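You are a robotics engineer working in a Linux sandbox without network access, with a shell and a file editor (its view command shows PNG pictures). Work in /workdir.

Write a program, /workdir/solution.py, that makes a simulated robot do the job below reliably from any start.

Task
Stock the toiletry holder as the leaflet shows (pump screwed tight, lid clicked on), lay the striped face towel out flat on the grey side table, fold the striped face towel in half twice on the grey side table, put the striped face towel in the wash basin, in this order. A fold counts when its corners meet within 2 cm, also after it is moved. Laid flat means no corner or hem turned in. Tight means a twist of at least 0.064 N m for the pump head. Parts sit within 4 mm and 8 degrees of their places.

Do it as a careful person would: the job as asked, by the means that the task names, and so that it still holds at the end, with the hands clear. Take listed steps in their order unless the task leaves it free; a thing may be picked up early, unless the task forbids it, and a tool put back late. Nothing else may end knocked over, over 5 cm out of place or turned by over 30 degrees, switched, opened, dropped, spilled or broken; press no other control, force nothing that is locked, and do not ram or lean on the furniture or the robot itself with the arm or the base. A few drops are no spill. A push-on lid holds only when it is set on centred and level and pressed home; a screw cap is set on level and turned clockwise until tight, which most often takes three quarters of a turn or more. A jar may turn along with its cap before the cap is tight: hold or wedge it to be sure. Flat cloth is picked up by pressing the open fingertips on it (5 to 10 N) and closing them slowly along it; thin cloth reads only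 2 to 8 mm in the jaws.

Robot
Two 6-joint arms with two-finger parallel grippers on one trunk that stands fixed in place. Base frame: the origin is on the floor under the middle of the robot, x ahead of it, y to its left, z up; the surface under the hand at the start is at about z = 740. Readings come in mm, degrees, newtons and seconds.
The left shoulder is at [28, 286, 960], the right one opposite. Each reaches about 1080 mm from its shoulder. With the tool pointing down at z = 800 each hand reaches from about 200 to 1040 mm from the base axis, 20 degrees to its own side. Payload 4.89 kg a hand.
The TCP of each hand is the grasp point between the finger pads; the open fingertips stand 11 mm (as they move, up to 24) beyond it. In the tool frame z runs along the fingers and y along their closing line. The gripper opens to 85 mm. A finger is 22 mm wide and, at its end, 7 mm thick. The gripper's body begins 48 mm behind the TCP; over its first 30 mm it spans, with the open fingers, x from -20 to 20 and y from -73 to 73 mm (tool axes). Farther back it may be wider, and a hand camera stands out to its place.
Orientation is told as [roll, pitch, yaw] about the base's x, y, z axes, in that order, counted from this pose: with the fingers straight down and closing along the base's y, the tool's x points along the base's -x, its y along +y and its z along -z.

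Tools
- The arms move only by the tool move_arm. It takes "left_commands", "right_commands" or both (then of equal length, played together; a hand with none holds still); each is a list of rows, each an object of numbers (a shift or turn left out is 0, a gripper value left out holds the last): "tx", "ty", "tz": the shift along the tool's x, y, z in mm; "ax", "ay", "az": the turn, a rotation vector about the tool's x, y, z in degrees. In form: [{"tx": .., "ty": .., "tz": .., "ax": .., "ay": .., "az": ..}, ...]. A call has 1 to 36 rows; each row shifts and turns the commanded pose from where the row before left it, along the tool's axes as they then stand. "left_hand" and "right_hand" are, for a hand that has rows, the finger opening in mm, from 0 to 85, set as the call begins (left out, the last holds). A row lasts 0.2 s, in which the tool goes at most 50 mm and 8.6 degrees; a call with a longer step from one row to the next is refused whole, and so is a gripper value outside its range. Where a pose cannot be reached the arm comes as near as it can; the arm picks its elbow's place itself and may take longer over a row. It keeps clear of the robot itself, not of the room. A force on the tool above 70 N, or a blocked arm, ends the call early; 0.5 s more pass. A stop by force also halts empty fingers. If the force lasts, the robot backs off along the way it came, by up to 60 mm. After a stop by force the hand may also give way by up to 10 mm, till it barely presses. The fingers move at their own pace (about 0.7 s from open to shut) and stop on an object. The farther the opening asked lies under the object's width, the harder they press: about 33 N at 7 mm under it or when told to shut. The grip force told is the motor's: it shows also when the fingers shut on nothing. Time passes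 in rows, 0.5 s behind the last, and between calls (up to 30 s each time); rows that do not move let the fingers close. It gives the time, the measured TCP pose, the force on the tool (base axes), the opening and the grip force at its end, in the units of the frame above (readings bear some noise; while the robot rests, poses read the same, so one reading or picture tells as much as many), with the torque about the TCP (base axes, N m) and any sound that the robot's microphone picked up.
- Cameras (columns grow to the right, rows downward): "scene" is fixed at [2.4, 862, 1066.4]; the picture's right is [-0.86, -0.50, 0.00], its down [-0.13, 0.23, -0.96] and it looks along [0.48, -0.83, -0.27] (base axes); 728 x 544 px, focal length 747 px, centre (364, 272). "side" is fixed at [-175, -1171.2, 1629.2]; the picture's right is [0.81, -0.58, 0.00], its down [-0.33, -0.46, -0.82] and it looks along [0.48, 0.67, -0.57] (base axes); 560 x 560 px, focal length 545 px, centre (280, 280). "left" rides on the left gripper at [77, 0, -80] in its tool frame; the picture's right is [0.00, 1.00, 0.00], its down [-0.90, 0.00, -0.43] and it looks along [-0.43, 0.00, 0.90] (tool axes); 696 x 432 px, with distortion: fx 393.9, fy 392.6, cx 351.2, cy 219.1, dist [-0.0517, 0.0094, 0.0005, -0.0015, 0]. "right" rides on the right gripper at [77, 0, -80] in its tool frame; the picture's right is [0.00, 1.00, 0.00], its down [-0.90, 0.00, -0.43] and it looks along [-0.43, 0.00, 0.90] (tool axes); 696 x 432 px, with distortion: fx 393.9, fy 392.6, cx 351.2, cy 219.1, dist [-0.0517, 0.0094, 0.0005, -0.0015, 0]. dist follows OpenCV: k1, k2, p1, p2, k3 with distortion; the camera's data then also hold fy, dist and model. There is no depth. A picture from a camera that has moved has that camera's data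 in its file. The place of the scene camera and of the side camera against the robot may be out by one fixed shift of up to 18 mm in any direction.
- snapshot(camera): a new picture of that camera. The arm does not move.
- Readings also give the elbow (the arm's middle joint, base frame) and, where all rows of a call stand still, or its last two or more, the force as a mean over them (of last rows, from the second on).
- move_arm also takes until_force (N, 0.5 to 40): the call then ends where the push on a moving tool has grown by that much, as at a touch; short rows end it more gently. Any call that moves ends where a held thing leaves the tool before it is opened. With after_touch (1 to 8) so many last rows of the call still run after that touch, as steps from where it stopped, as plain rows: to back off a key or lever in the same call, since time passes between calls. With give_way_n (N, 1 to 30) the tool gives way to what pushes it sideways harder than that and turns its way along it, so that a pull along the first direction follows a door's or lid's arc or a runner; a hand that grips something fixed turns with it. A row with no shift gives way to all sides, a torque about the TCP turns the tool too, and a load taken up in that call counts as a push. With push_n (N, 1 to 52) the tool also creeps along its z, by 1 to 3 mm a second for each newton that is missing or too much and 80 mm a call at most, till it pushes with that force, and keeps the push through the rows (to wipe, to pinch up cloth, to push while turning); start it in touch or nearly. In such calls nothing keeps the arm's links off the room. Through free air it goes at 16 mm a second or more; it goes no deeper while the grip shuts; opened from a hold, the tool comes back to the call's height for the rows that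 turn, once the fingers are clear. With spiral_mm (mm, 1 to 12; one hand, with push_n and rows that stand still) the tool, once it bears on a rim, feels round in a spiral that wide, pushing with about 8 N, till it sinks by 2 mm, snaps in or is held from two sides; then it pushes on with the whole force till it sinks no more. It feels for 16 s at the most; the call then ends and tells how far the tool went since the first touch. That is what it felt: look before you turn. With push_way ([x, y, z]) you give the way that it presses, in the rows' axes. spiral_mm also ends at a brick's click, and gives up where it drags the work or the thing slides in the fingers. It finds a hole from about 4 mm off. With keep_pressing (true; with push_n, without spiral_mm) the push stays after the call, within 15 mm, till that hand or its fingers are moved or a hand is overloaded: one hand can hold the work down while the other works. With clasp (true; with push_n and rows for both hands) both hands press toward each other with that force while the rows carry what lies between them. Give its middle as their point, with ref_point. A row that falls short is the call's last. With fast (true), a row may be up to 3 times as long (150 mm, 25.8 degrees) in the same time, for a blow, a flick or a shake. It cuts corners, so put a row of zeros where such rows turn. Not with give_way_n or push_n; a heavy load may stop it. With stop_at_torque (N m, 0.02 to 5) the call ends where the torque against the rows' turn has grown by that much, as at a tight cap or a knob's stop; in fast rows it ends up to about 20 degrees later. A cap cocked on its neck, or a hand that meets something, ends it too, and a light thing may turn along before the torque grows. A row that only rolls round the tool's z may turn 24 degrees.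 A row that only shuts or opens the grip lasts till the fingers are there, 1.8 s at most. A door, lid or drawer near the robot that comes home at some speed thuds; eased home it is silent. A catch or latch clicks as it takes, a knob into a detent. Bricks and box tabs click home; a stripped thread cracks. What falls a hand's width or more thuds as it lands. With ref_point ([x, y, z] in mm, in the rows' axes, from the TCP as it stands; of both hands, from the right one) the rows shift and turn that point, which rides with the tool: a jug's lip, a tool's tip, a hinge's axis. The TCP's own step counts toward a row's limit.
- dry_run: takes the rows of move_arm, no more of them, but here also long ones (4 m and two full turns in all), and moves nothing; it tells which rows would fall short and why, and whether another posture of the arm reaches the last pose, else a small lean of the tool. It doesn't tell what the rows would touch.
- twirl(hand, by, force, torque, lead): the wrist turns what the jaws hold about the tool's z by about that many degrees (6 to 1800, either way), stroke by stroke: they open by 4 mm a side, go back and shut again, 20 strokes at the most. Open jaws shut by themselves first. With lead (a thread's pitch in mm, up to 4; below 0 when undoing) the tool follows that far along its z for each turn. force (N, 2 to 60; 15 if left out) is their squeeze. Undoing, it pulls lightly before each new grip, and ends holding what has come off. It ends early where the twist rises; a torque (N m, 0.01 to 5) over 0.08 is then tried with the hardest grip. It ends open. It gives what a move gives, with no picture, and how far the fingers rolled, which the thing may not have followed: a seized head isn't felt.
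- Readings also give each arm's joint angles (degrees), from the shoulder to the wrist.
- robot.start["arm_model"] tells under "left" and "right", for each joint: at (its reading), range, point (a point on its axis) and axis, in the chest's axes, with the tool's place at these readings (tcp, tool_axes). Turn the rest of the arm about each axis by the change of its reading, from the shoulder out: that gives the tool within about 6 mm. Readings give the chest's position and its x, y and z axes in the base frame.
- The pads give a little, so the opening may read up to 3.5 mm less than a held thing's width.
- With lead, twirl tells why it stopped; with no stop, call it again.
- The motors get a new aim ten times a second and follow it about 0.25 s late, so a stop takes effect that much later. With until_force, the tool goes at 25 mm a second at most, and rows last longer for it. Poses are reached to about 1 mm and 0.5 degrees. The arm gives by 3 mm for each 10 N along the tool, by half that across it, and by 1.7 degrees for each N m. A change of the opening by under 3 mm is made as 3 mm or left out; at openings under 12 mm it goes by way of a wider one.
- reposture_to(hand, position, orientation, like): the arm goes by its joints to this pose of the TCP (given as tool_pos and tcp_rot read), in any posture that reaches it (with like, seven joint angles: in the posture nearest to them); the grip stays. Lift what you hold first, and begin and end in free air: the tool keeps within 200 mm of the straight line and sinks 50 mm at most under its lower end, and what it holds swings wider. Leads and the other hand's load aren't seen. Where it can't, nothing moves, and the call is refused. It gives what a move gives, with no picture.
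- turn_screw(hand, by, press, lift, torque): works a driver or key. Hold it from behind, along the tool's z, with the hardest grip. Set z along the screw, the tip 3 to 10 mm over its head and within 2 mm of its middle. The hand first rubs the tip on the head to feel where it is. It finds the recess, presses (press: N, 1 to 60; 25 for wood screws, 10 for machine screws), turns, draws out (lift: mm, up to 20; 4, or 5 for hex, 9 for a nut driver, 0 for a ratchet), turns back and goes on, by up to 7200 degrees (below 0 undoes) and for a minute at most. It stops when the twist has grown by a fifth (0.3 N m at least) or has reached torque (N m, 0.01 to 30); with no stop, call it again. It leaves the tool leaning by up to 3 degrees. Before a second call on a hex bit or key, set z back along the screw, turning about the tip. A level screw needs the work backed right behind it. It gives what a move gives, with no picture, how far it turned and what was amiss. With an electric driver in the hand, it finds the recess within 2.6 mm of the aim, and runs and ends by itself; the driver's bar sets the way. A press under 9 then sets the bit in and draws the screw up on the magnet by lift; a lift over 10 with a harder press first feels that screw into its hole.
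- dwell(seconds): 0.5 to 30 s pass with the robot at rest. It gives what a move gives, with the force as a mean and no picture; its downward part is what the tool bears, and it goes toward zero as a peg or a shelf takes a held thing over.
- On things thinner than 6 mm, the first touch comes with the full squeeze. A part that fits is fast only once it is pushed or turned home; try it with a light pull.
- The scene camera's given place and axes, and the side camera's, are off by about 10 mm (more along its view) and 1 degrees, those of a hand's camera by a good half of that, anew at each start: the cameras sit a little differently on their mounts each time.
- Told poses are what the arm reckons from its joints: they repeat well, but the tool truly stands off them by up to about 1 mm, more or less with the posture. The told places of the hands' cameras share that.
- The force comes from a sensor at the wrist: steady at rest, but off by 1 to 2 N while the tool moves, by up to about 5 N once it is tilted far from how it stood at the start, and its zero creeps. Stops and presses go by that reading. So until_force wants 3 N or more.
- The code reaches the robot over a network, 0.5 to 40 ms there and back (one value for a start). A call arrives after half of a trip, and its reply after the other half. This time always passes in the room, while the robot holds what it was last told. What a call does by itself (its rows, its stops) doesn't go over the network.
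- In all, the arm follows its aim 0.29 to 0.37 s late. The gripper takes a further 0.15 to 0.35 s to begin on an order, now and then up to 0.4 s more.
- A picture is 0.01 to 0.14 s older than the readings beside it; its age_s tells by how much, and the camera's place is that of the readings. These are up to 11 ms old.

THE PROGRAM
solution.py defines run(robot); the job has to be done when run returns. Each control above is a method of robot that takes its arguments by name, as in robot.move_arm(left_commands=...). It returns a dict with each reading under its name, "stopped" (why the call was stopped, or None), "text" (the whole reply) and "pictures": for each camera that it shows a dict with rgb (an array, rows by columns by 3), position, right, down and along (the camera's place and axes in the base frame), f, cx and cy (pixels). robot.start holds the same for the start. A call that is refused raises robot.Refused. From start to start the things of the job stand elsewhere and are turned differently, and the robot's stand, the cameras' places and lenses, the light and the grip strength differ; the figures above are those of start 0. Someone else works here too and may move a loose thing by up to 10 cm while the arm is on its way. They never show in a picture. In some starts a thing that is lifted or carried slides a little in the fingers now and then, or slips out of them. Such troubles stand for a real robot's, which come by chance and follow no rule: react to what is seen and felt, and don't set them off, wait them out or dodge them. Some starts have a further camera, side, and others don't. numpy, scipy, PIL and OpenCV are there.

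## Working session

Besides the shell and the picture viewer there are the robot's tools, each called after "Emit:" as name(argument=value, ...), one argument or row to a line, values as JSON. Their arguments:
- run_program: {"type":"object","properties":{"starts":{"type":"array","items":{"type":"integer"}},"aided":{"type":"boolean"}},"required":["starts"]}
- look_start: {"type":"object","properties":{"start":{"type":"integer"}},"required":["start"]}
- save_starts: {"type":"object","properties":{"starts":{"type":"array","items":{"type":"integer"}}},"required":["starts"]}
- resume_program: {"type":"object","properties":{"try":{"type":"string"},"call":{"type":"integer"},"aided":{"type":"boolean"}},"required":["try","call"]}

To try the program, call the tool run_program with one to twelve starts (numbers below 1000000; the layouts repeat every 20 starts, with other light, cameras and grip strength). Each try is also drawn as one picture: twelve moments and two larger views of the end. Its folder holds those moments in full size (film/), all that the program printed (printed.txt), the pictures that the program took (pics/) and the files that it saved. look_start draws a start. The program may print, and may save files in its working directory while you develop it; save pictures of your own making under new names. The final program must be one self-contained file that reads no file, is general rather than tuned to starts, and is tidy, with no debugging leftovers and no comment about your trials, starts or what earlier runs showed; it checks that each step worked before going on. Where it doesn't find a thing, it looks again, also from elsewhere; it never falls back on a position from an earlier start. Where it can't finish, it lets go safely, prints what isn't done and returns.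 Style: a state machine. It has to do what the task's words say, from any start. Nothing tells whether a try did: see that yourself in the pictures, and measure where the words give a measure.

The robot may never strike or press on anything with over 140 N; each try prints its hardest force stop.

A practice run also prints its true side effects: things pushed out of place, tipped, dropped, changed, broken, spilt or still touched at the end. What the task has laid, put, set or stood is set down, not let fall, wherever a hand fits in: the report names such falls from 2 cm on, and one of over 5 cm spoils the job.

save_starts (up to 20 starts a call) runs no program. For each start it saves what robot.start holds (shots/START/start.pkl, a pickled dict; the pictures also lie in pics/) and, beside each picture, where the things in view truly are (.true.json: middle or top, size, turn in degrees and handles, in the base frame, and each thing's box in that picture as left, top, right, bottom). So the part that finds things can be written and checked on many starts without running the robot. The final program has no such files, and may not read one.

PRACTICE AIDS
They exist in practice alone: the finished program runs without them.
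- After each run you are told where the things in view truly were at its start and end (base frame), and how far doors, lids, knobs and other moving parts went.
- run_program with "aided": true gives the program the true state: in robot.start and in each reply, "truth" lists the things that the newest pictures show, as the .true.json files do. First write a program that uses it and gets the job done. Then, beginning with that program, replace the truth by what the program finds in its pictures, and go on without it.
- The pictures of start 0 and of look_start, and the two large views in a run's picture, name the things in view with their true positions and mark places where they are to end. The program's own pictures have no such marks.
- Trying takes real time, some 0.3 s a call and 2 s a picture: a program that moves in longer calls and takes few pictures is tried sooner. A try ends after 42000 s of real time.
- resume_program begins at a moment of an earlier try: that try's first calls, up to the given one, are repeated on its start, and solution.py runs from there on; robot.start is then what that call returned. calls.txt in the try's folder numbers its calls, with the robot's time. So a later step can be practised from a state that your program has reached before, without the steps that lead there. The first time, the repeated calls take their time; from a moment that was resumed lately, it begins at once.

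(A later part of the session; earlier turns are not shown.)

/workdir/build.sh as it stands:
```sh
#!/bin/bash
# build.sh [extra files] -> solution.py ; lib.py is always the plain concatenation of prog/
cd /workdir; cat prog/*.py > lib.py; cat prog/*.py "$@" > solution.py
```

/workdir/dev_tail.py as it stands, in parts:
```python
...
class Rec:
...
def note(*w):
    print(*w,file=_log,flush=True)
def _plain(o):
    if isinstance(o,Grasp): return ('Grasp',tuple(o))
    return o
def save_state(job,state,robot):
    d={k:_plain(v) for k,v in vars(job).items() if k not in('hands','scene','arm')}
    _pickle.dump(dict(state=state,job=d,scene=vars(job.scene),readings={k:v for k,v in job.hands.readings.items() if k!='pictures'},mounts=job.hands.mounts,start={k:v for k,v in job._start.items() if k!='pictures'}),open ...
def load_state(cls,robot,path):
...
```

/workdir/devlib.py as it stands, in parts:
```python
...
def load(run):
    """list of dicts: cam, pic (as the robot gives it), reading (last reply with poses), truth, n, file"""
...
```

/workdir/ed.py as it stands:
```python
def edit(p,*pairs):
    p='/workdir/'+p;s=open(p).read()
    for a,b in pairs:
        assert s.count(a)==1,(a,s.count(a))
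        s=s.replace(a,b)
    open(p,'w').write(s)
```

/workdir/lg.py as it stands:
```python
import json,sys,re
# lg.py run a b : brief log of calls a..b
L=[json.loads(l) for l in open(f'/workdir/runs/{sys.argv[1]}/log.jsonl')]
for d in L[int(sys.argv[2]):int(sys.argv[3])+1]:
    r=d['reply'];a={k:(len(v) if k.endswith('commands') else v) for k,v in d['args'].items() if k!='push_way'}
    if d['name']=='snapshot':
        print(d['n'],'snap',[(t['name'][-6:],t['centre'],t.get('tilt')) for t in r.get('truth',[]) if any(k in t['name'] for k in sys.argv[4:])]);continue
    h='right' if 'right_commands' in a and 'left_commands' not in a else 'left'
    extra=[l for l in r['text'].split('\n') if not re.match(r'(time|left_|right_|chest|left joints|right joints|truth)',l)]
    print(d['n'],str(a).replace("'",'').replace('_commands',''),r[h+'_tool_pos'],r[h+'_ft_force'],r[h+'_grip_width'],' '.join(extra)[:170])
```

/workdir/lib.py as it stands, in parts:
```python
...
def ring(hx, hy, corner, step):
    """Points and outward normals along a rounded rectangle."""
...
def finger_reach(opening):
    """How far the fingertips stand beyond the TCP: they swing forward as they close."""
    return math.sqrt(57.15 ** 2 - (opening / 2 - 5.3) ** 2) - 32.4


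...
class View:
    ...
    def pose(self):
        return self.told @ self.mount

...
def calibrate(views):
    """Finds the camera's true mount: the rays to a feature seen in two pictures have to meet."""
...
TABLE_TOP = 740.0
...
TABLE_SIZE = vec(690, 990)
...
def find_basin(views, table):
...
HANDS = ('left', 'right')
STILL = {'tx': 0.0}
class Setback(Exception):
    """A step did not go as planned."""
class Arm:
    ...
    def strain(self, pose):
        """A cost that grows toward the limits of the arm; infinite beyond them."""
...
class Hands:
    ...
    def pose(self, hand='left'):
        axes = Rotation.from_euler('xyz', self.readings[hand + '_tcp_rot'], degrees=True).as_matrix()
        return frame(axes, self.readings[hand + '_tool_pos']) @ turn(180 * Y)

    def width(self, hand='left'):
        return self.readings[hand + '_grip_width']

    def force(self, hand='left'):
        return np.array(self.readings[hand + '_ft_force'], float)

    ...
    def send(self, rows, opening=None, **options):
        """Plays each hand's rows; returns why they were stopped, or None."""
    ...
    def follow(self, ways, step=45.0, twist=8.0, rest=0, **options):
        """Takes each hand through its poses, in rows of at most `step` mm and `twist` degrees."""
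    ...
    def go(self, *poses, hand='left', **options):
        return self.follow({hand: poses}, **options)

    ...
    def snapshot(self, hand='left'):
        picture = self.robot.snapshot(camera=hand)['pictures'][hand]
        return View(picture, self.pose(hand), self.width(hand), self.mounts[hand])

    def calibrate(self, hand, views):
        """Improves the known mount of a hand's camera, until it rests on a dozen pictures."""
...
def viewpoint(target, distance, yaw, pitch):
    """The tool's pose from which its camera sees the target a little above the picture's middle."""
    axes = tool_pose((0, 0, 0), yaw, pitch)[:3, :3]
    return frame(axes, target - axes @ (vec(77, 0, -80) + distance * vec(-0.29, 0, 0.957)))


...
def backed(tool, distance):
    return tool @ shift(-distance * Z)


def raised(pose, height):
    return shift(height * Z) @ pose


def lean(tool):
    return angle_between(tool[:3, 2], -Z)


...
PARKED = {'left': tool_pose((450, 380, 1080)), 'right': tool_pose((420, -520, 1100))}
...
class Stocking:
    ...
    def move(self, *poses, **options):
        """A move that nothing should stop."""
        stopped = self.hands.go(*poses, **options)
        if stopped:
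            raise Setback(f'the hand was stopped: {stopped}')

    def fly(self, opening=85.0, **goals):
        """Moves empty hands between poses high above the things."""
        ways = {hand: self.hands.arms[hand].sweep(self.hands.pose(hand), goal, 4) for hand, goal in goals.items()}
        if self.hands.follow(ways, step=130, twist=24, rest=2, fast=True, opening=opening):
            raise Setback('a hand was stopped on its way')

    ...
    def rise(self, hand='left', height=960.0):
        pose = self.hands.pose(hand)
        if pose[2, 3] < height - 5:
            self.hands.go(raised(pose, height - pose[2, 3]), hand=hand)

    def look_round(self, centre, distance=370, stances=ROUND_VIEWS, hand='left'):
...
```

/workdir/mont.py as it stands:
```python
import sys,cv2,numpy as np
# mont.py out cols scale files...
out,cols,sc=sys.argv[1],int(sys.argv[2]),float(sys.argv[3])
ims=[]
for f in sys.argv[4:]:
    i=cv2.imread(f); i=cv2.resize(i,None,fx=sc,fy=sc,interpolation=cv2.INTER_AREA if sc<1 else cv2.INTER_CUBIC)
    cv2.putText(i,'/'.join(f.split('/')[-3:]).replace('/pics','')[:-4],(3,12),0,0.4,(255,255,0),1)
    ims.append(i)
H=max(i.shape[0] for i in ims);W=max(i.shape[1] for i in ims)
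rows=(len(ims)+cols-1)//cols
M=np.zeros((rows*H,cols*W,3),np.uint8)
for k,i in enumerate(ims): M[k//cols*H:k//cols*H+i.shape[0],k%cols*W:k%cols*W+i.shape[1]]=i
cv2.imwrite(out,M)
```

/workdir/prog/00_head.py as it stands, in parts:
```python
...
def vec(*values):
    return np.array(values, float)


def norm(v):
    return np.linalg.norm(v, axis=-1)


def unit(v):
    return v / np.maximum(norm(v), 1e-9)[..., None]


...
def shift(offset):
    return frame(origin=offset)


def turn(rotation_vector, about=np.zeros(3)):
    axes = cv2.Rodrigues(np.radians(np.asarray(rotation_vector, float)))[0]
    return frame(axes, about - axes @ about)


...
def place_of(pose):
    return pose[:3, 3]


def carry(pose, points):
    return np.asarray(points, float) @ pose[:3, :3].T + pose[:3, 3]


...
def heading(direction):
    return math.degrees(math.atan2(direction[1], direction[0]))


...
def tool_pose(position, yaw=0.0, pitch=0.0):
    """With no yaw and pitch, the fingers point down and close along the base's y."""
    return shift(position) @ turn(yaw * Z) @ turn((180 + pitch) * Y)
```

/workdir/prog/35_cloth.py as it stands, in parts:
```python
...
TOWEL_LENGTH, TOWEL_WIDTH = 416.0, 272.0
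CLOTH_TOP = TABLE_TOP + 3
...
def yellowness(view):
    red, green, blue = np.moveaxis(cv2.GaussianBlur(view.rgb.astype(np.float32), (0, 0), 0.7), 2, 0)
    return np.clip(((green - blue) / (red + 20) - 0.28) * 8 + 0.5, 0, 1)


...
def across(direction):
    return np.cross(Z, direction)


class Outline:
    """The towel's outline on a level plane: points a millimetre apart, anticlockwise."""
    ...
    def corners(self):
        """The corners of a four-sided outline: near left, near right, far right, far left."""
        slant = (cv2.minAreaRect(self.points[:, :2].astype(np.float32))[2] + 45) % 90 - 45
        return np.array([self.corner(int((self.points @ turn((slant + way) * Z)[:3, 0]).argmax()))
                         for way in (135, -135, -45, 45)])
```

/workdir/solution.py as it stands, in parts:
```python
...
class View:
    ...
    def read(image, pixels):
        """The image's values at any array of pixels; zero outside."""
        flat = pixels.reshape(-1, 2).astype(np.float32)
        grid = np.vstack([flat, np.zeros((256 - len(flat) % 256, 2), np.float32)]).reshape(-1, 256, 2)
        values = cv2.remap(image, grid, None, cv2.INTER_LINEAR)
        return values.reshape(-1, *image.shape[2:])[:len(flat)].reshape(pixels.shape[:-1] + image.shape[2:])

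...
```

View /workdir/v/a.png

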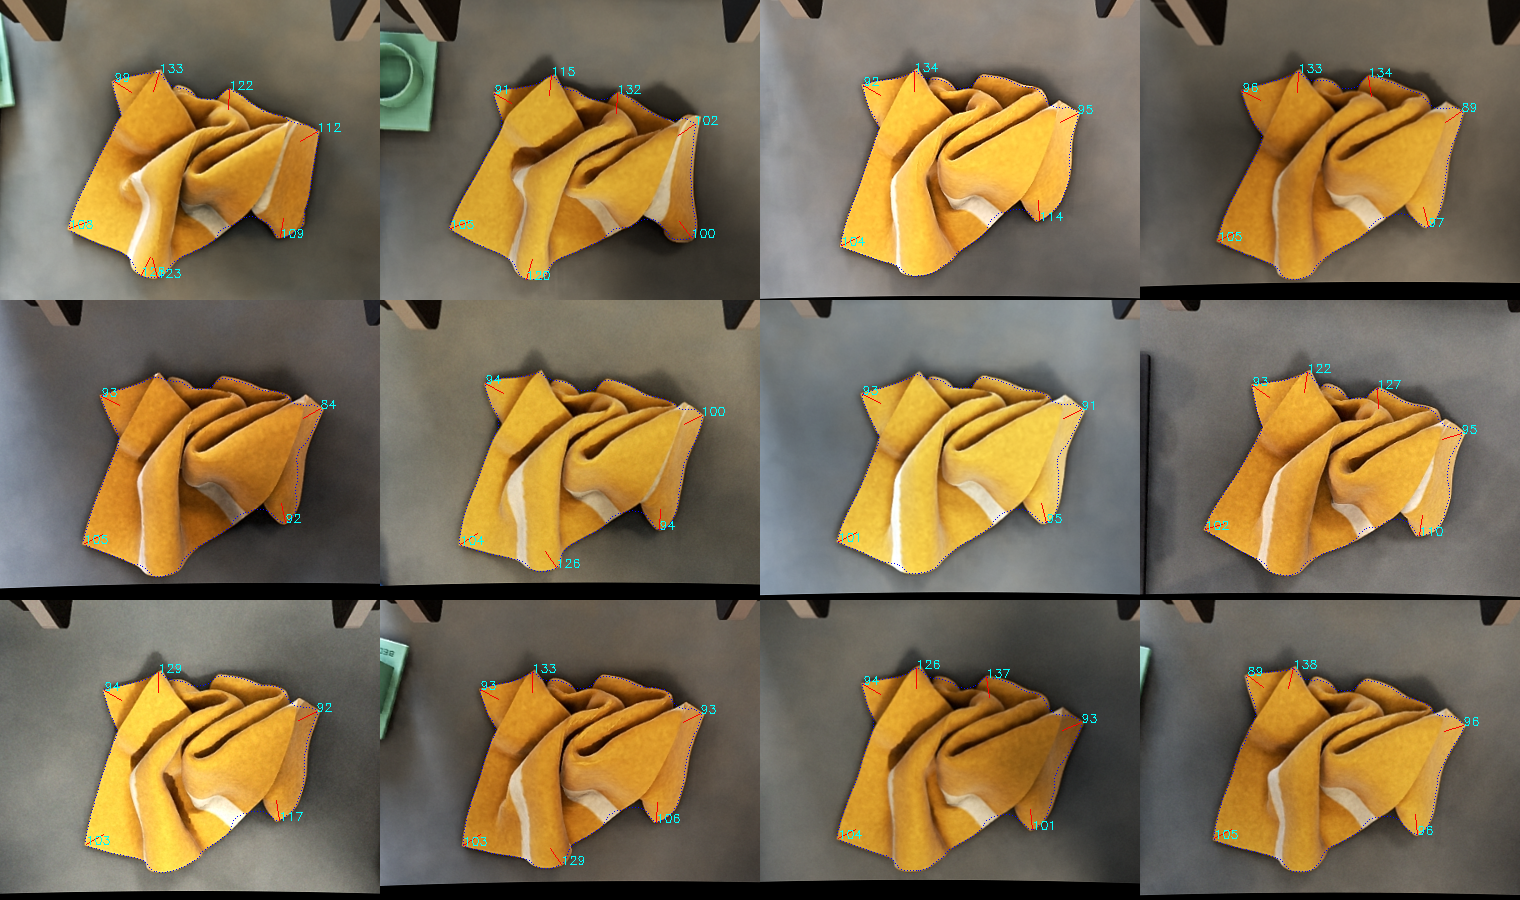

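```bash
cd /workdir && export OMP_NUM_THREADS=1 OPENBLAS_NUM_THREADS=1; sed -i 's/- 0.28) \* 8 + 0.5/- 0.24) * 8 + 0.5/' prog/35_cloth.py; cat > prog/70_towel.py <<'E'


SIDES = {'left': 1, 'right': -1}

# A pinch: the opening of the fingers, how far inside the hem their middle is, and how far they lean.
Pinch = collections.namedtuple('Pinch', 'opening inset tilt')
P = dict(tip={'left': Pinch(40, 10, 9), 'right': Pinch(40, 10, 9)}, long=Pinch(44, 14, 0), flop1=28, drop1=(24, 0, 0, 8),
         short=Pinch(36, 8, 6), flop2=24, drop2=(24, 0, 0, 14), stow=Pinch(50, 14, 0), stow_end=(110, 14), carry='A')


def pinch_pose(point, inward, yaw, pinch):
    """The tool's pose with the outer fingertip on the table beside the hem, and the inner one over the cloth."""
    tip = point + pinch.inset * inward
    tip[2] = TABLE_TOP + (pinch.opening / 2 + 7) * math.sin(math.radians(pinch.tilt))
    return turn(-pinch.tilt * across(inward), tip) @ backed(tool_pose(tip, yaw), finger_reach(pinch.opening))


def tip_pose(point, height, yaw, opening=4.0):
    """The upright tool's pose with its fingertips at a height over a point of the table."""
    return tool_pose((point[0], point[1], TABLE_TOP + height + finger_reach(opening)), yaw)


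class Job(Stocking):
    """Adds the states that deal with the towel."""

    def __init__(self, robot):
        super().__init__(robot)
        self.towel = self.spot = self.basin_home = self.flat = None

    def move_both(self, ways, **options):
        stopped = self.hands.follow(ways, **options)
        if stopped:
            raise Setback(f'a hand was stopped: {stopped}')

    def look_down(self, centre, distance):
        """A picture from each hand that can get over its side of a place."""
        goals = {}
        for hand, side in SIDES.items():
            self.rise(hand, 900)
            poses = (viewpoint(centre + side * 130 * Y, distance, 0, pitch) for pitch in (20, 10, 0))
            goals[hand] = next((pose for pose in poses if self.hands.arms[hand].strain(pose) < 2), PARKED[hand])
        self.fly(**goals)
        return [self.hands.snapshot(hand) for hand in HANDS if goals[hand] is not PARKED[hand]]

    def see_towel(self, centre, distance=420, height=CLOTH_TOP):
        views = self.look_down(centre, distance)
        self.towel = Outline(views, self.scene.table, height)
        note('  towel', self.towel.whole, self.towel.area, self.towel.corners()[:, :2].round(1).tolist())
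        return views

    def map_towel(self):
        scene = self.scene
        self.rise()
        self.fly(left=PARKED['left'])
        views = self.look_round(carry(scene.table, (-110, -220, 0)), 400, ((-70, 10), (0, -10), (0, 35), (70, 10)), 'right')
        views += self.look_round(carry(scene.table, (-110, -330, 0)), 420, [(0, 15)], 'right')
        self.hands.calibrate('right', views)
        basin, share = find_basin(views, scene.table)
        note('  basin', place_of(basin), heading(basin[:3, 0]), share)
        scene.poses['basin'] = self.basin_home = basin
        near = scene.table[0, 3] - TABLE_SIZE[0] / 2
        x = near + np.clip(scene.poses['leaflet'][0, 3] - near - TOWEL_WIDTH - 80, 25, 90) + TOWEL_WIDTH / 2
        rims = np.vstack([carry(scene.board, ring(160, 120, 0, 10)[0]), carry(scene.poses['holder'], ring(110, 48, 0, 10)[0])])
        left = rims[np.abs(rims[:, 0] - x) < TOWEL_WIDTH / 2 + 50, 1].min()
        wanted = left - 30 - TOWEL_LENGTH - 60 - 105
        y = min(max(wanted, scene.table[1, 3] - TABLE_SIZE[1] / 2 + 50), basin[1, 3])
        self.spot = vec(x, left - 30 - TOWEL_LENGTH / 2 + np.clip(y - wanted, -30, 60) / 3, TABLE_TOP)
        note('  room', self.spot, wanted - basin[1, 3], y - basin[1, 3])
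        if y < basin[1, 3] - 5:
            self.slide_basin(vec(basin[0, 3], y, TABLE_TOP))
        return 'spread'

    def slide_basin(self, goal):
        """Pushes the basin by its right wall with two fingers, which also set it straight."""
        hands, basin = self.hands, self.scene.poses['basin']
        away = goal[1] < basin[1, 3]
        start = carry(basin, (0, -105 + (45 if away else -36), 0))
        end = goal + (-105 + (14 if away else -11)) * Y
        ways = [[tip_pose(start, 150, yaw, 85), tip_pose(start, 32, yaw, 85), tip_pose(end, 32, yaw, 85)] for yaw in (-90, 90)]
        over, down, pushed = min(ways, key=lambda way: sum(map(hands.arms['right'].strain, way)))
        self.fly(right=over)
        self.move(raised(down, 35), hand='right')
        if hands.go(down, hand='right', step=5, until_force=6):
            raise Setback('the fingers met the rim of the basin')
        stopped = hands.go(pushed, hand='right', step=5, until_force=20)
        note('  pushed', stopped, hands.force('right'))
        self.move(shift((6 if away else -6) * Y) @ hands.pose('right'), raised(hands.pose('right'), 120), hand='right')
        self.scene.poses['basin'] = shift(goal)

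    def pinch(self, tools, opening):
        """Presses the open fingertips on the cloth and closes them; says whether all hands have caught it."""
        hands = self.hands
        self.fly(opening, **{hand: raised(tool, 130) for hand, tool in tools.items()})
        for hand in tools:
            hands.snapshot(hand)
        self.move_both({hand: [raised(tool, 20), raised(tool, 3)] for hand, tool in tools.items()}, step=30)
        hands.send({hand: [STILL] * 3 for hand in tools}, push_n=7)
        hands.send({hand: [STILL] for hand in tools}, 0, push_n=7)
        note('  pinched', [(hands.width(hand), (place_of(hands.pose(hand)) - place_of(tool)).round(1).tolist()) for hand, tool in tools.items()])
        return all(hands.width(hand) > 1 for hand in tools)

    def let_go(self, names, opening=24, wipe=None):
        hands = self.hands
        note('  let go', [(hands.width(hand), place_of(hands.pose(hand)).tolist(), hands.force(hand).tolist()) for hand in names])
        hands.send({hand: [STILL] for hand in names}, opening)
        wipes = {hand: shift(wipe[hand] if wipe else np.zeros(3)) @ hands.pose(hand) for hand in names}
        hands.follow({hand: [pose, raised(pose, 70)] for hand, pose in wipes.items()}, step=14)

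    def spread(self):
        """Lifts the towel by two corners, draws it taut and lays it down toward the robot."""
        hands = self.hands
        self.see_towel(self.spot)
        pair = max(itertools.combinations(self.towel.tips(), 2), key=lambda pair: norm(pair[0].place - pair[1].place))
        tips = dict(zip(HANDS, sorted(pair, key=lambda tip: -tip.place[1])))
        note('  tips', tips)
        tools = {hand: pinch_pose(tip.place, tip.inward, heading(tip.inward) + 90 * SIDES[hand], P['tip'][hand]) for hand, tip in tips.items()}
        if not self.pinch(tools, P['tip']['right'].opening):
            raise Setback('a corner was missed')

        def pair_at(x, half, height):
            return {hand: tip_pose(self.spot + (x, side * half, 0), height, 60 * side) for hand, side in SIDES.items()}

        far, near = TOWEL_WIDTH / 2, -TOWEL_WIDTH / 2
        half = norm(pair[0].place - pair[1].place) / 2 - 10
        self.move_both({hand: [raised(hands.pose(hand), 100), pose] for hand, pose in pair_at(far + 45, half, 285).items()}, step=35)
        hands.follow({hand: [pose] for hand, pose in pair_at(far + 45, 255, 285).items()}, step=3, until_force=3)
        half = norm(place_of(hands.pose('left')) - place_of(hands.pose('right'))) / 2
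        note('  taut', round(2 * half), hands.force('left'), hands.force('right'), hands.width('left'), hands.width('right'))
        half -= P.get('ease', 4)
        way = [pair_at(x, half, height) for x, height in ((far + 15, 270), (far - 30, 240), (near + 60, 50), (near + 25, 17), (near + 5, 5))]
        self.move_both({hand: [poses[hand] for poses in way] for hand in HANDS}, step=30)
        self.let_go(HANDS)
        return 'fold_long'

    def fold_long(self):
        """Lays the far hem on the near one."""
        hands = self.hands
        self.see_towel(self.spot)
        self.flat = near_left, near_right, far_right, far_left = self.towel.corners()
        ends = {'left': (far_left, near_left), 'right': (far_right, near_right)}
        far_hem, near_hem = unit(far_left - far_right), unit(near_left - near_right)
        tools = {hand: pinch_pose(start - 16 * SIDES[hand] * far_hem, across(far_hem), heading(far_hem) - 90 + 90 * SIDES[hand], P['long'])
                 for hand, (start, _) in ends.items()}
        if not self.pinch(tools, P['long'].opening):
            raise Setback('a corner was missed')
        opening, wipe, tilt, height = P['drop1']
        ways = {}
        for hand, (_, end) in ends.items():
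            start, end = place_of(hands.pose(hand)), end - 16 * SIDES[hand] * near_hem - P['flop1'] * across(near_hem)
            ways[hand] = [turn(-tilt * part * near_hem, start + part * (end - start)) @ tip_pose(start + part * (end - start), lift + height * part, heading(near_hem) - 90 + 90 * SIDES[hand])
                          for part, lift in ((0.1, 35), (0.3, 80), (0.5, 95), (0.75, 65), (0.92, 25), (1, 0))]
            tip = vec(*end[:2], TABLE_TOP + height)
            ways[hand][-1] = turn(-tilt * near_hem, tip) @ tip_pose(end, height, heading(near_hem) - 90 + 90 * SIDES[hand])
        self.move_both(ways, step=30)
        self.let_go(HANDS, opening, dict.fromkeys(HANDS, wipe * across(near_hem)))
        return 'fold_short'

    def fold_short(self):
        """Lays the left end on the right one."""
        hands = self.hands
        self.see_towel(self.spot - 68 * X, 330)
        near_left, near_right, far_right, far_left = self.towel.corners()
        along = unit(near_right - near_left)
        yaw = heading(along) + 90
        start, end = (near_left + far_left) / 2, (near_right + far_right) / 2
        self.fly(right=PARKED['right'])
        if not self.pinch({'left': pinch_pose(start, along, yaw, P['short'])}, P['short'].opening):
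            raise Setback('the end was missed')
        opening, wipe, tilt, height = P['drop2']
        start, end = place_of(hands.pose()), end - P['flop2'] * along
        way = []
        for part, lift in ((0.1, 50), (0.3, 120), (0.5, 145), (0.75, 100), (0.92, 35), (1, 0)):
            tip = vec(*(start + part * (end - start))[:2], TABLE_TOP + lift + height * part)
            way.append(turn(tilt * part * across(along), tip) @ tip_pose(tip, lift + height * part, yaw))
        self.move(*way, step=30)
        self.let_go(['left'], opening, {'left': wipe * along})
        return 'stow'

    def stow(self):
        """Takes the folded towel by its crease and lays it lengthwise in the basin."""
        hands, scene = self.hands, self.scene
        views = self.see_towel(self.spot - (68, 104, 0), 330)
        basin, share = find_basin(views, scene.table)
        note('  basin', place_of(basin), heading(basin[:3, 0]), share)
        scene.poses['basin'] = basin
        near_left, near_right, far_right, far_left = self.towel.corners()
        crease, hems = (near_left + far_left) / 2, (near_right + far_right) / 2
        along = unit(hems - crease)
        self.fly(left=PARKED['left'])
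        yaw = heading(along) + 90
        start = crease - 8 * along if P['carry'] == 'A' else hems
        inward = along if P['carry'] == 'A' else -along
        if not self.pinch({'right': pinch_pose(start, inward, yaw, P['stow'])}, P['stow'].opening):
            raise Setback('the crease was missed')
        end, height = P['stow_end']
        yaw_in = heading(basin[:3, 0]) + (-90 if P['carry'] == 'A' else 90)
        way = [tip_pose(start + run * inward, lift, yaw) for run, lift in ((25, 50), (70, 140), (110, 215), (110, 290))]
        way += [tip_pose(carry(basin, (x, 0, 0)), lift, yaw_in) for x, lift in ((-135, 290), (-125, 225))]
        self.move(*way, hand='right', step=30, rest=3)
        self.robot_look()
        way = [tip_pose(carry(basin, (x, 0, 0)), lift, yaw_in) for x, lift in ((-105, 205), (-70, 175), (end - 45, 55), (end - 18, height + 14), (end, height))]
        self.move(*way, hand='right', step=22)
        self.let_go(['right'], 30)
        return 'finish'

    def robot_look(self):
        self.hands.robot.snapshot(camera='scene')

    def finish(self):
        basin = self.scene.poses['basin']
        views = self.look_round(place_of(basin), 300, [(0, 20), (-70, 15)], 'right')
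        if norm(place_of(basin) - place_of(self.basin_home)) > 35:
            self.slide_basin(place_of(self.basin_home))
        self.look_round(place_of(basin), 300, [(0, 20)], 'right')
        return 'done'
E
python - <<'E'
import pickle
K={}
for i in range(20):
    s=pickle.load(open(f'shots/{i}/start.pkl','rb'));K[(round(s['left_tool_pos'][0]),round(s['left_tool_pos'][1]))]=i
print(K)
open('dev_tail.py','a').write(f"""
_KEYS={K}
def layout(robot):
    p=robot.start['left_tool_pos'];return min(_KEYS.items(),key=lambda k:abs(k[0][0]-p[0])+abs(k[0][1]-p[1]))[1]
""")
E
head -3 runs/015_start21/log.jsonl | cut -c1-200; sed -i "s/if k!='pictures'},mounts=job.hands.mounts/if k!='pictures'},mounts=job.hands.mounts/" dev_tail.py
```

```text
{(535, 169): 0, (660, 285): 1, (493, 363): 2, (611, 295): 3, (718, 284): 4, (497, 396): 5, (516, 468): 6, (681, 388): 7, (501, 251): 8, (586, 368): 9, (588, 474): 10, (525, 387): 11, (627, 376): 12, (495, 263): 13, (481, 350): 14, (569, 350): 15, (592, 470): 16, (578, 392): 17, (674, 280): 18, (646, 462): 19}
{"n": 0, "name": "start", "args": {}, "dt": 0, "reply": {"stopped": null, "text": "time: 0.0\nleft_tool_pos: [648.4, 308.7, 1001.6]\nleft_tcp_rot: [0.0, 0.0, 0.0]\nleft_ft_force: [0.0, 0.0, 0.0]\nleft
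{"n": 1, "name": "move_arm", "args": {"right_commands": [{"tx": -1.2246467991473533e-15, "ty": 0.0, "tz": -10.0, "ax": -1.5783865471993468e-05, "ay": -0.00017522764924647691, "az": -3.717917859559682e
{"n": 2, "name": "move_arm", "args": {"right_commands": [{"tx": 57.75, "ty": -47.10000000000002, "tz": 5.599999999999902, "ax": -0.00029217937206158027, "ay": -0.0015710025258582534, "az": -4.70308845
```

```bash
cd /workdir && export OMP_NUM_THREADS=1 OPENBLAS_NUM_THREADS=1; python - <<'E'
from ed import edit
s=open('prog/70_towel.py').read()
a=s.index("        ways = {}\n        for hand, (_, end)");b=s.index("        self.move_both(ways, step=30)\n        self.let_go(HANDS, opening")
s=s[:a]+"""        ways = {hand: arc(place_of(hands.pose(hand)), end - 16 * SIDES[hand] * near_hem - P['flop1'] * across(near_hem), 95, height,
                          heading(near_hem) - 90 + 90 * SIDES[hand], tilt) for hand, (_, end) in ends.items()}
"""+s[b:]
a=s.index("        start, end = place_of(hands.pose()), end - P['flop2']");b=s.index("        self.let_go(['left'], opening")
s=s[:a]+"        self.move(*arc(place_of(hands.pose()), end - P['flop2'] * along, 145, height, yaw, tilt), step=30)\n"+s[b:]
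s=s.replace("class Job(",'''def arc(start, end, rise, height, yaw, tilt):
    """The poses that carry a pinched hem over the cloth and down to a height, leaning forward at last."""
    poses, way = [], (end - start) * (1, 1, 0)
    for part, lift in ((0.1, 0.37), (0.3, 0.84), (0.5, 1), (0.75, 0.68), (0.92, 0.26), (1, 0)):
        tip = vec(*(start + part * way)[:2], TABLE_TOP + lift * rise + part * height)
        poses.append(turn(tilt * part * across(unit(way)), tip) @ tip_pose(tip, tip[2] - TABLE_TOP, yaw))
    return poses


class Job(''')
open('prog/70_towel.py','w').write(s)
edit('dev_tail.py',("if k not in('hands','scene','arm')}","if k not in('hands','scene','arm','towel')}"),("    if isinstance(o,Grasp)","    if isinstance(o,Grasp)"))
E
cat > x.py <<'E'
def loop(job,robot,state,until=('done',),most=1):
    setbacks=0
    while state not in until:
        save_state(job,state,robot);note('==',state,job.part,robot.n,job.hands.readings['time'])
        try: state=getattr(job,state)()
        except Setback as e:
            print(state,e);note('!!',e);setbacks+=1
            if setbacks>=most:break
            state='recover'
        except Exception as e:
            note(_tb.format_exc());print(state,repr(e));break
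        if state in('take','screw','press') or state=='survey' and 'holder' in job.scene.poses: state='map_towel'
    save_state(job,state,robot)
V={0:((40,10,9),(44,14,0),28,(24,0,0,8),(36,8,6),20,(24,0,0,14),(50,14,0),'A'),
1:((30,6,9),(44,14,0),30,(24,40,0,8),(36,8,6),20,(24,30,0,13),(60,20,0),'A'),
2:((30,8,5),(36,11,0),22,(24,0,0,8),(36,11,0),26,(24,0,0,14),(40,10,0),'A'),
3:((40,10,9),(36,11,0),24,(24,35,0,8),(36,11,0),26,(24,35,0,13),(70,25,0),'A'),
4:((24,4,9),(30,9,0),18,(24,0,0,8),(44,14,0),30,(30,40,0,14),(50,14,0),'B'),
5:((30,6,9),(30,9,0),20,(20,30,0,8),(30,8,0),20,(24,30,0,13),(50,14,6),'A'),
7:((30,6,9),(36,11,0),22,(24,0,25,16),(36,11,0),26,(24,0,25,22),(60,20,0),'B'),
8:((30,8,5),(44,14,0),28,(24,0,25,16),(44,14,0),30,(30,0,25,24),(60,14,0),'A'),
11:((24,4,9),(36,11,0),22,(50,0,0,10),(36,11,0),26,(50,0,0,16),(60,26,0),'A'),
14:((30,6,14),(36,8,8),14,(24,30,0,8),(36,8,6),20,(24,30,0,17),(40,12,0),'B'),
16:((40,6,9),(36,11,0),24,(24,35,0,12),(36,11,0),26,(24,35,0,18),(50,14,0),'A'),
17:((30,4,9),(30,19,0),28,(24,35,0,8),(30,19,0),30,(24,40,0,14),(50,20,0),'A')}
def run(robot):
    v=V[layout(robot)]
    P.update(tip=dict.fromkeys(HANDS,Pinch(*v[0])),long=Pinch(*v[1]),flop1=v[2],drop1=v[3],short=Pinch(*v[4]),flop2=v[5],drop2=v[6],stow=Pinch(*v[7]),carry=v[8])
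    robot=Rec(robot);job=Job(robot);job._start={k:v for k,v in robot.start.items() if k!='pictures'}
    loop(job,robot,'map_table')
E
./build.sh dev_tail.py x.py; python -c "import solution"; python -m pyflakes solution.py 2>/dev/null | head
```

```text
(no output)
```

Emit:
run_program(
  starts=[0],
  aided=true,
)

```text
start 0: the program ran to its end; ended at 61 s after 43 calls; force stops 0; side effects: wc basin was pushed out of place; wc towel is still touched; picture: runs/016_start0/film.png
truly, at the start (base frame, mm): toiletry holder middle [591.0, 197.0, 763.0], turned 98.0 degrees; body wash bottle middle [424.0, 360.0, 786.0], turned 135.0 degrees; soap dish middle [434.0, 147.0, 755.0], turned -93.0 degrees; guest soap middle [347.0, 311.0, 757.0], turned -93.0 degrees; sipping beaker middle [315.0, 124.0, 781.0], turned 3.0 degrees; pump head middle [396.0, 232.0, 764.0], turned 104.0 degrees; spout lid middle [338.0, 231.0, 761.0], turned -93.0 degrees; striped face towel middle [502.0, -110.0, 763.0], its own corners [[585.0, -27.0, 743.0], [505.0, -152.0, 742.0], [535.0, -220.0, 743.0], [437.0, 30.0, 746.0]], 28% lying open; grey side table top [610.0, -120.0, 740.0], turned -90.0 degrees; basin top [445.0, -445.0, 744.0], turned -93.0 degrees; bed bath leaflet middle [828.0, -127.0, 873.0], turned -94.0 degrees; pump stand middle [438.0, 232.0, 771.0], turned -93.0 degrees; toiletry board middle [458.0, 225.0, 743.0], turned -93.0 degrees; wash basin middle [445.0, -445.0, 765.0], turned -93.0 degrees; green school t-shirt middle [778.0, 244.0, 772.0], its own corners (two of the hem, then the upper outer ends) [[699.0, 240.0, 741.0], [771.0, 248.0, 741.0], [827.0, 146.0, 741.0], [723.0, 321.0, 741.0]], the middle of its top edge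 [862.0, 221.0, 745.0], 20% lying open
truly, at the end (base frame, mm): toiletry holder middle [591.0, 197.0, 763.0], turned 98.0 degrees; body wash bottle middle [424.0, 360.0, 786.0], turned 135.0 degrees; soap dish middle [434.0, 147.0, 755.0], turned -93.0 degrees; guest soap middle [347.0, 311.0, 757.0], turned -93.0 degrees; sipping beaker middle [315.0, 124.0, 781.0], turned 3.0 degrees; pump head middle [396.0, 232.0, 764.0], turned 104.0 degrees; spout lid middle [338.0, 231.0, 761.0], turned -93.0 degrees; striped face towel middle [504.0, -120.0, 760.0], its own corners [[579.0, -13.0, 743.0], [511.0, -161.0, 742.0], [522.0, -216.0, 744.0], [441.0, 20.0, 752.0]], 31% lying open; grey side table top [610.0, -120.0, 740.0], turned -90.0 degrees; basin top [442.0, -531.0, 744.0], turned -90.0 degrees; toiletry board middle [458.0, 225.0, 743.0], turned -93.0 degrees; pump stand middle [438.0, 232.0, 771.0], turned -93.0 degrees; supplies mat middle [532.0, 130.0, 527.0], turned 0.0 degrees; chalk pack middle [526.0, 182.0, 540.0], turned -2.0 degrees; bed bath leaflet middle [828.0, -127.0, 873.0], turned -94.0 degrees; art kit box right side middle [644.0, 107.0, 526.0], turned to 0.0 degrees (shut 90.0, open 0.0)
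truly, parts that move: art kit box right side turns from 90 (shut) to 0 (open) degrees: 0 at the start, 0 to 0 on the way, 0 at the end
spread a corner was missed
```

```bash
cd /workdir; sed -n '/map_towel/,$p' runs/016_start0/notes.txt | cut -c1-400; python lg.py 016_start0 34 43 towel | cut -c1-250; python mont.py v/a.png 2 1 $(ls runs/016_start0/pics/*.png | tail -4)
```

```text
== map_towel bottle 18 20.1
  basin [ 444.84 -444.64  739.23] -2.6382309029167152 0.4571229758563523
  room [ 488.5  -156.82  740.  ] -85.18470461149695 -85.18470461149695
  pushed None [ 0.7  1.3 -0.2]
== spread bottle 34 52.1
  towel True 31912.5 [[434.0, 32.6], [418.6, -195.2], [532.9, -222.6], [592.8, -12.4]]
  tips {'left': Tip(place=array([435.88,  29.06, 743.  ]), inward=array([ 0.37, -0.93,  0.  ]), angle=109.30402210024067), 'right': Tip(place=array([ 534.15, -220.49,  743.  ]), inward=array([-0.54,  0.84,  0.  ]), angle=102.14321571790614)}
  pinched [(2.9, [0.1, -1.7, -0.9]), (0.0, [0.4, 0.8, 2.5])]
!! a corner was missed
34 {right: 4} [445.0, -621.2, 902.4] [0.8, -0.1, 0.0] 85.1 
35 {left: 6, right: 6, fast: True, left_hand: 85.0, right_hand: 85.0} [556.3, -26.9, 1058.1] [-0.1, -0.1, -0.4] 85.1 
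36 snap [(' towel', [502.0, -110.0, 763.0], None)]
37 snap [(' towel', [502.0, -110.0, 763.0], None)]
38 {left: 6, right: 6, fast: True, left_hand: 40.0, right_hand: 40.0} [438.8, 24.2, 897.2] [0.2, -0.8, 0.5] 39.6 
39 snap [(' towel', [502.0, -110.0, 763.0], None)]
40 snap [(' towel', [502.0, -110.0, 763.0], None)]
41 {left: 5, right: 5} [437.9, 22.6, 769.4] [-0.3, -0.2, 0.2] 39.6 
42 {left: 3, right: 3, push_n: 7} [437.9, 22.1, 765.8] [-2.4, 1.7, 7.0] 40.0 
43 {left: 1, right: 1, push_n: 7, left_hand: 0.0, right_hand: 0.0} [438.4, 21.4, 765.9] [0.1, -1.4, 5.8] 2.9 
```

View /workdir/v/a.png

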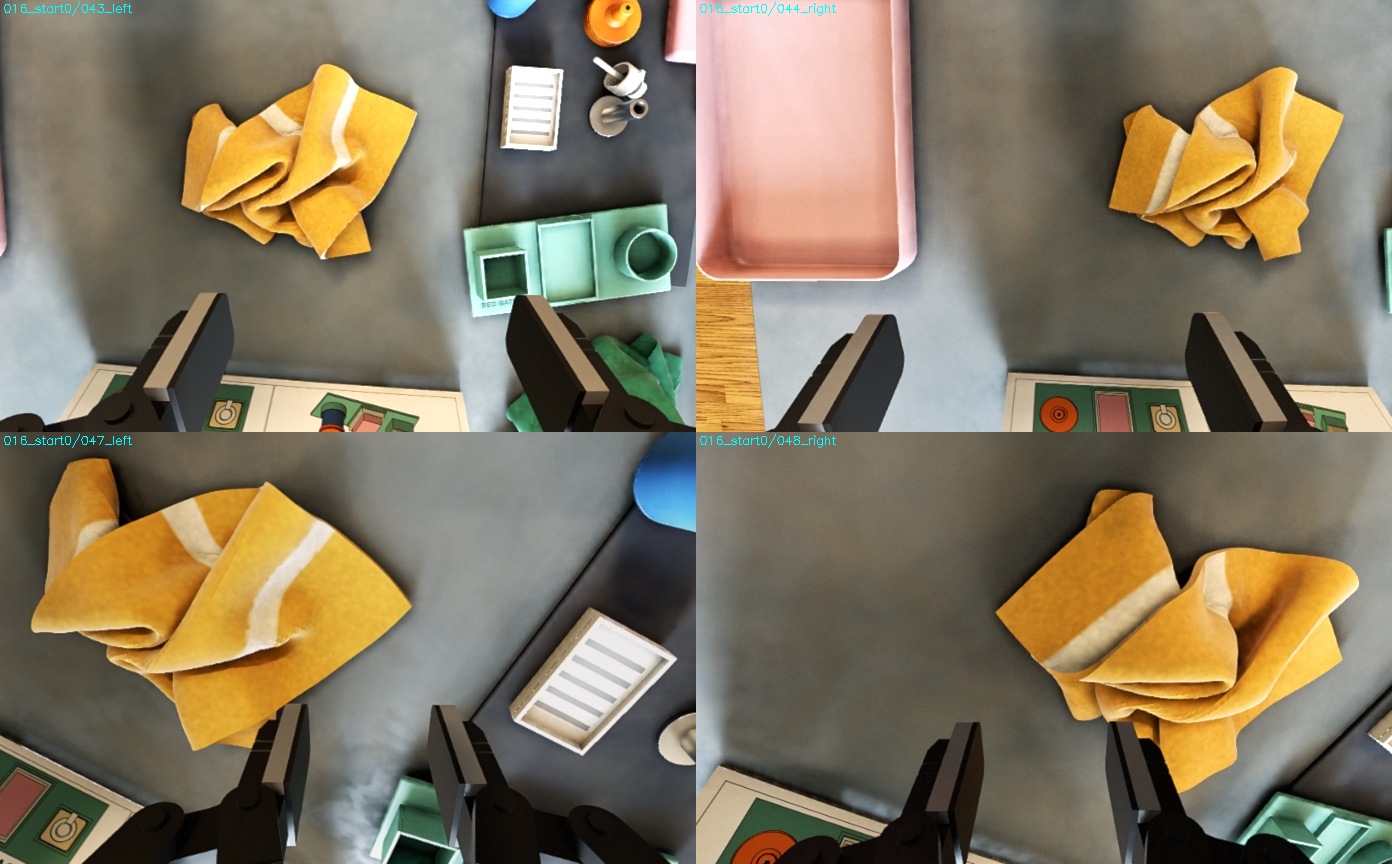

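```bash
cd /workdir && export OMP_NUM_THREADS=1 OPENBLAS_NUM_THREADS=1; python - <<'E'
from ed import edit
edit('prog/70_towel.py',
("""heading(tip.inward) + 90 * SIDES[hand], P['tip'][hand]) for hand, tip in tips.items()}
        if not self.pinch(tools, P['tip']['right'].opening):
            raise Setback('a corner was missed')
""","""heading(tip.inward) + (90 + twist) * SIDES[hand], pinch) for hand, tip in tips.items()}
        if not self.pinch(tools, pinch.opening):
            self.let_go(HANDS, 30)
            if not P['tips']:
                raise Setback('a corner was missed')
            return 'spread'
"""),
("        note('  tips', tips)\n","        *pinch, twist = P['tips'].pop(0)\n        pinch = Pinch(*pinch)\n        note('  tips', pinch, twist, [(*tip.place[:2].round(1).tolist(), round(heading(tip.inward))) for tip in tips.values()])\n"),
("height, 60 * side) for hand","height, (60 + twist * 0.7) * side) for hand"),
("hands.go(pushed, hand='right', step=5, until_force=20)","hands.go(pushed, hand='right', step=10, until_force=20)"),
)
s=open('x.py').read()
s=s.replace("P.update(tip=dict.fromkeys(HANDS,Pinch(*v[0])),","P.update(tips=[T[layout(robot)],(30,6,13,0),(40,14,0,90),(44,14,12,0)],")
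s=s.replace("def run(","""T={0:(40,14,0,90),1:(30,6,9,0),2:(36,12,0,90),3:(40,14,0,90),4:(24,4,9,0),5:(30,10,0,90),7:(36,12,0,90),8:(30,6,13,0),11:(24,4,12,0),14:(44,16,0,90),16:(40,8,12,0),17:(30,12,0,90)}
def run(""")
open('x.py','w').write(s)
E
./build.sh dev_tail.py x.py; python -c "import solution"
```

```text
(no output)
```

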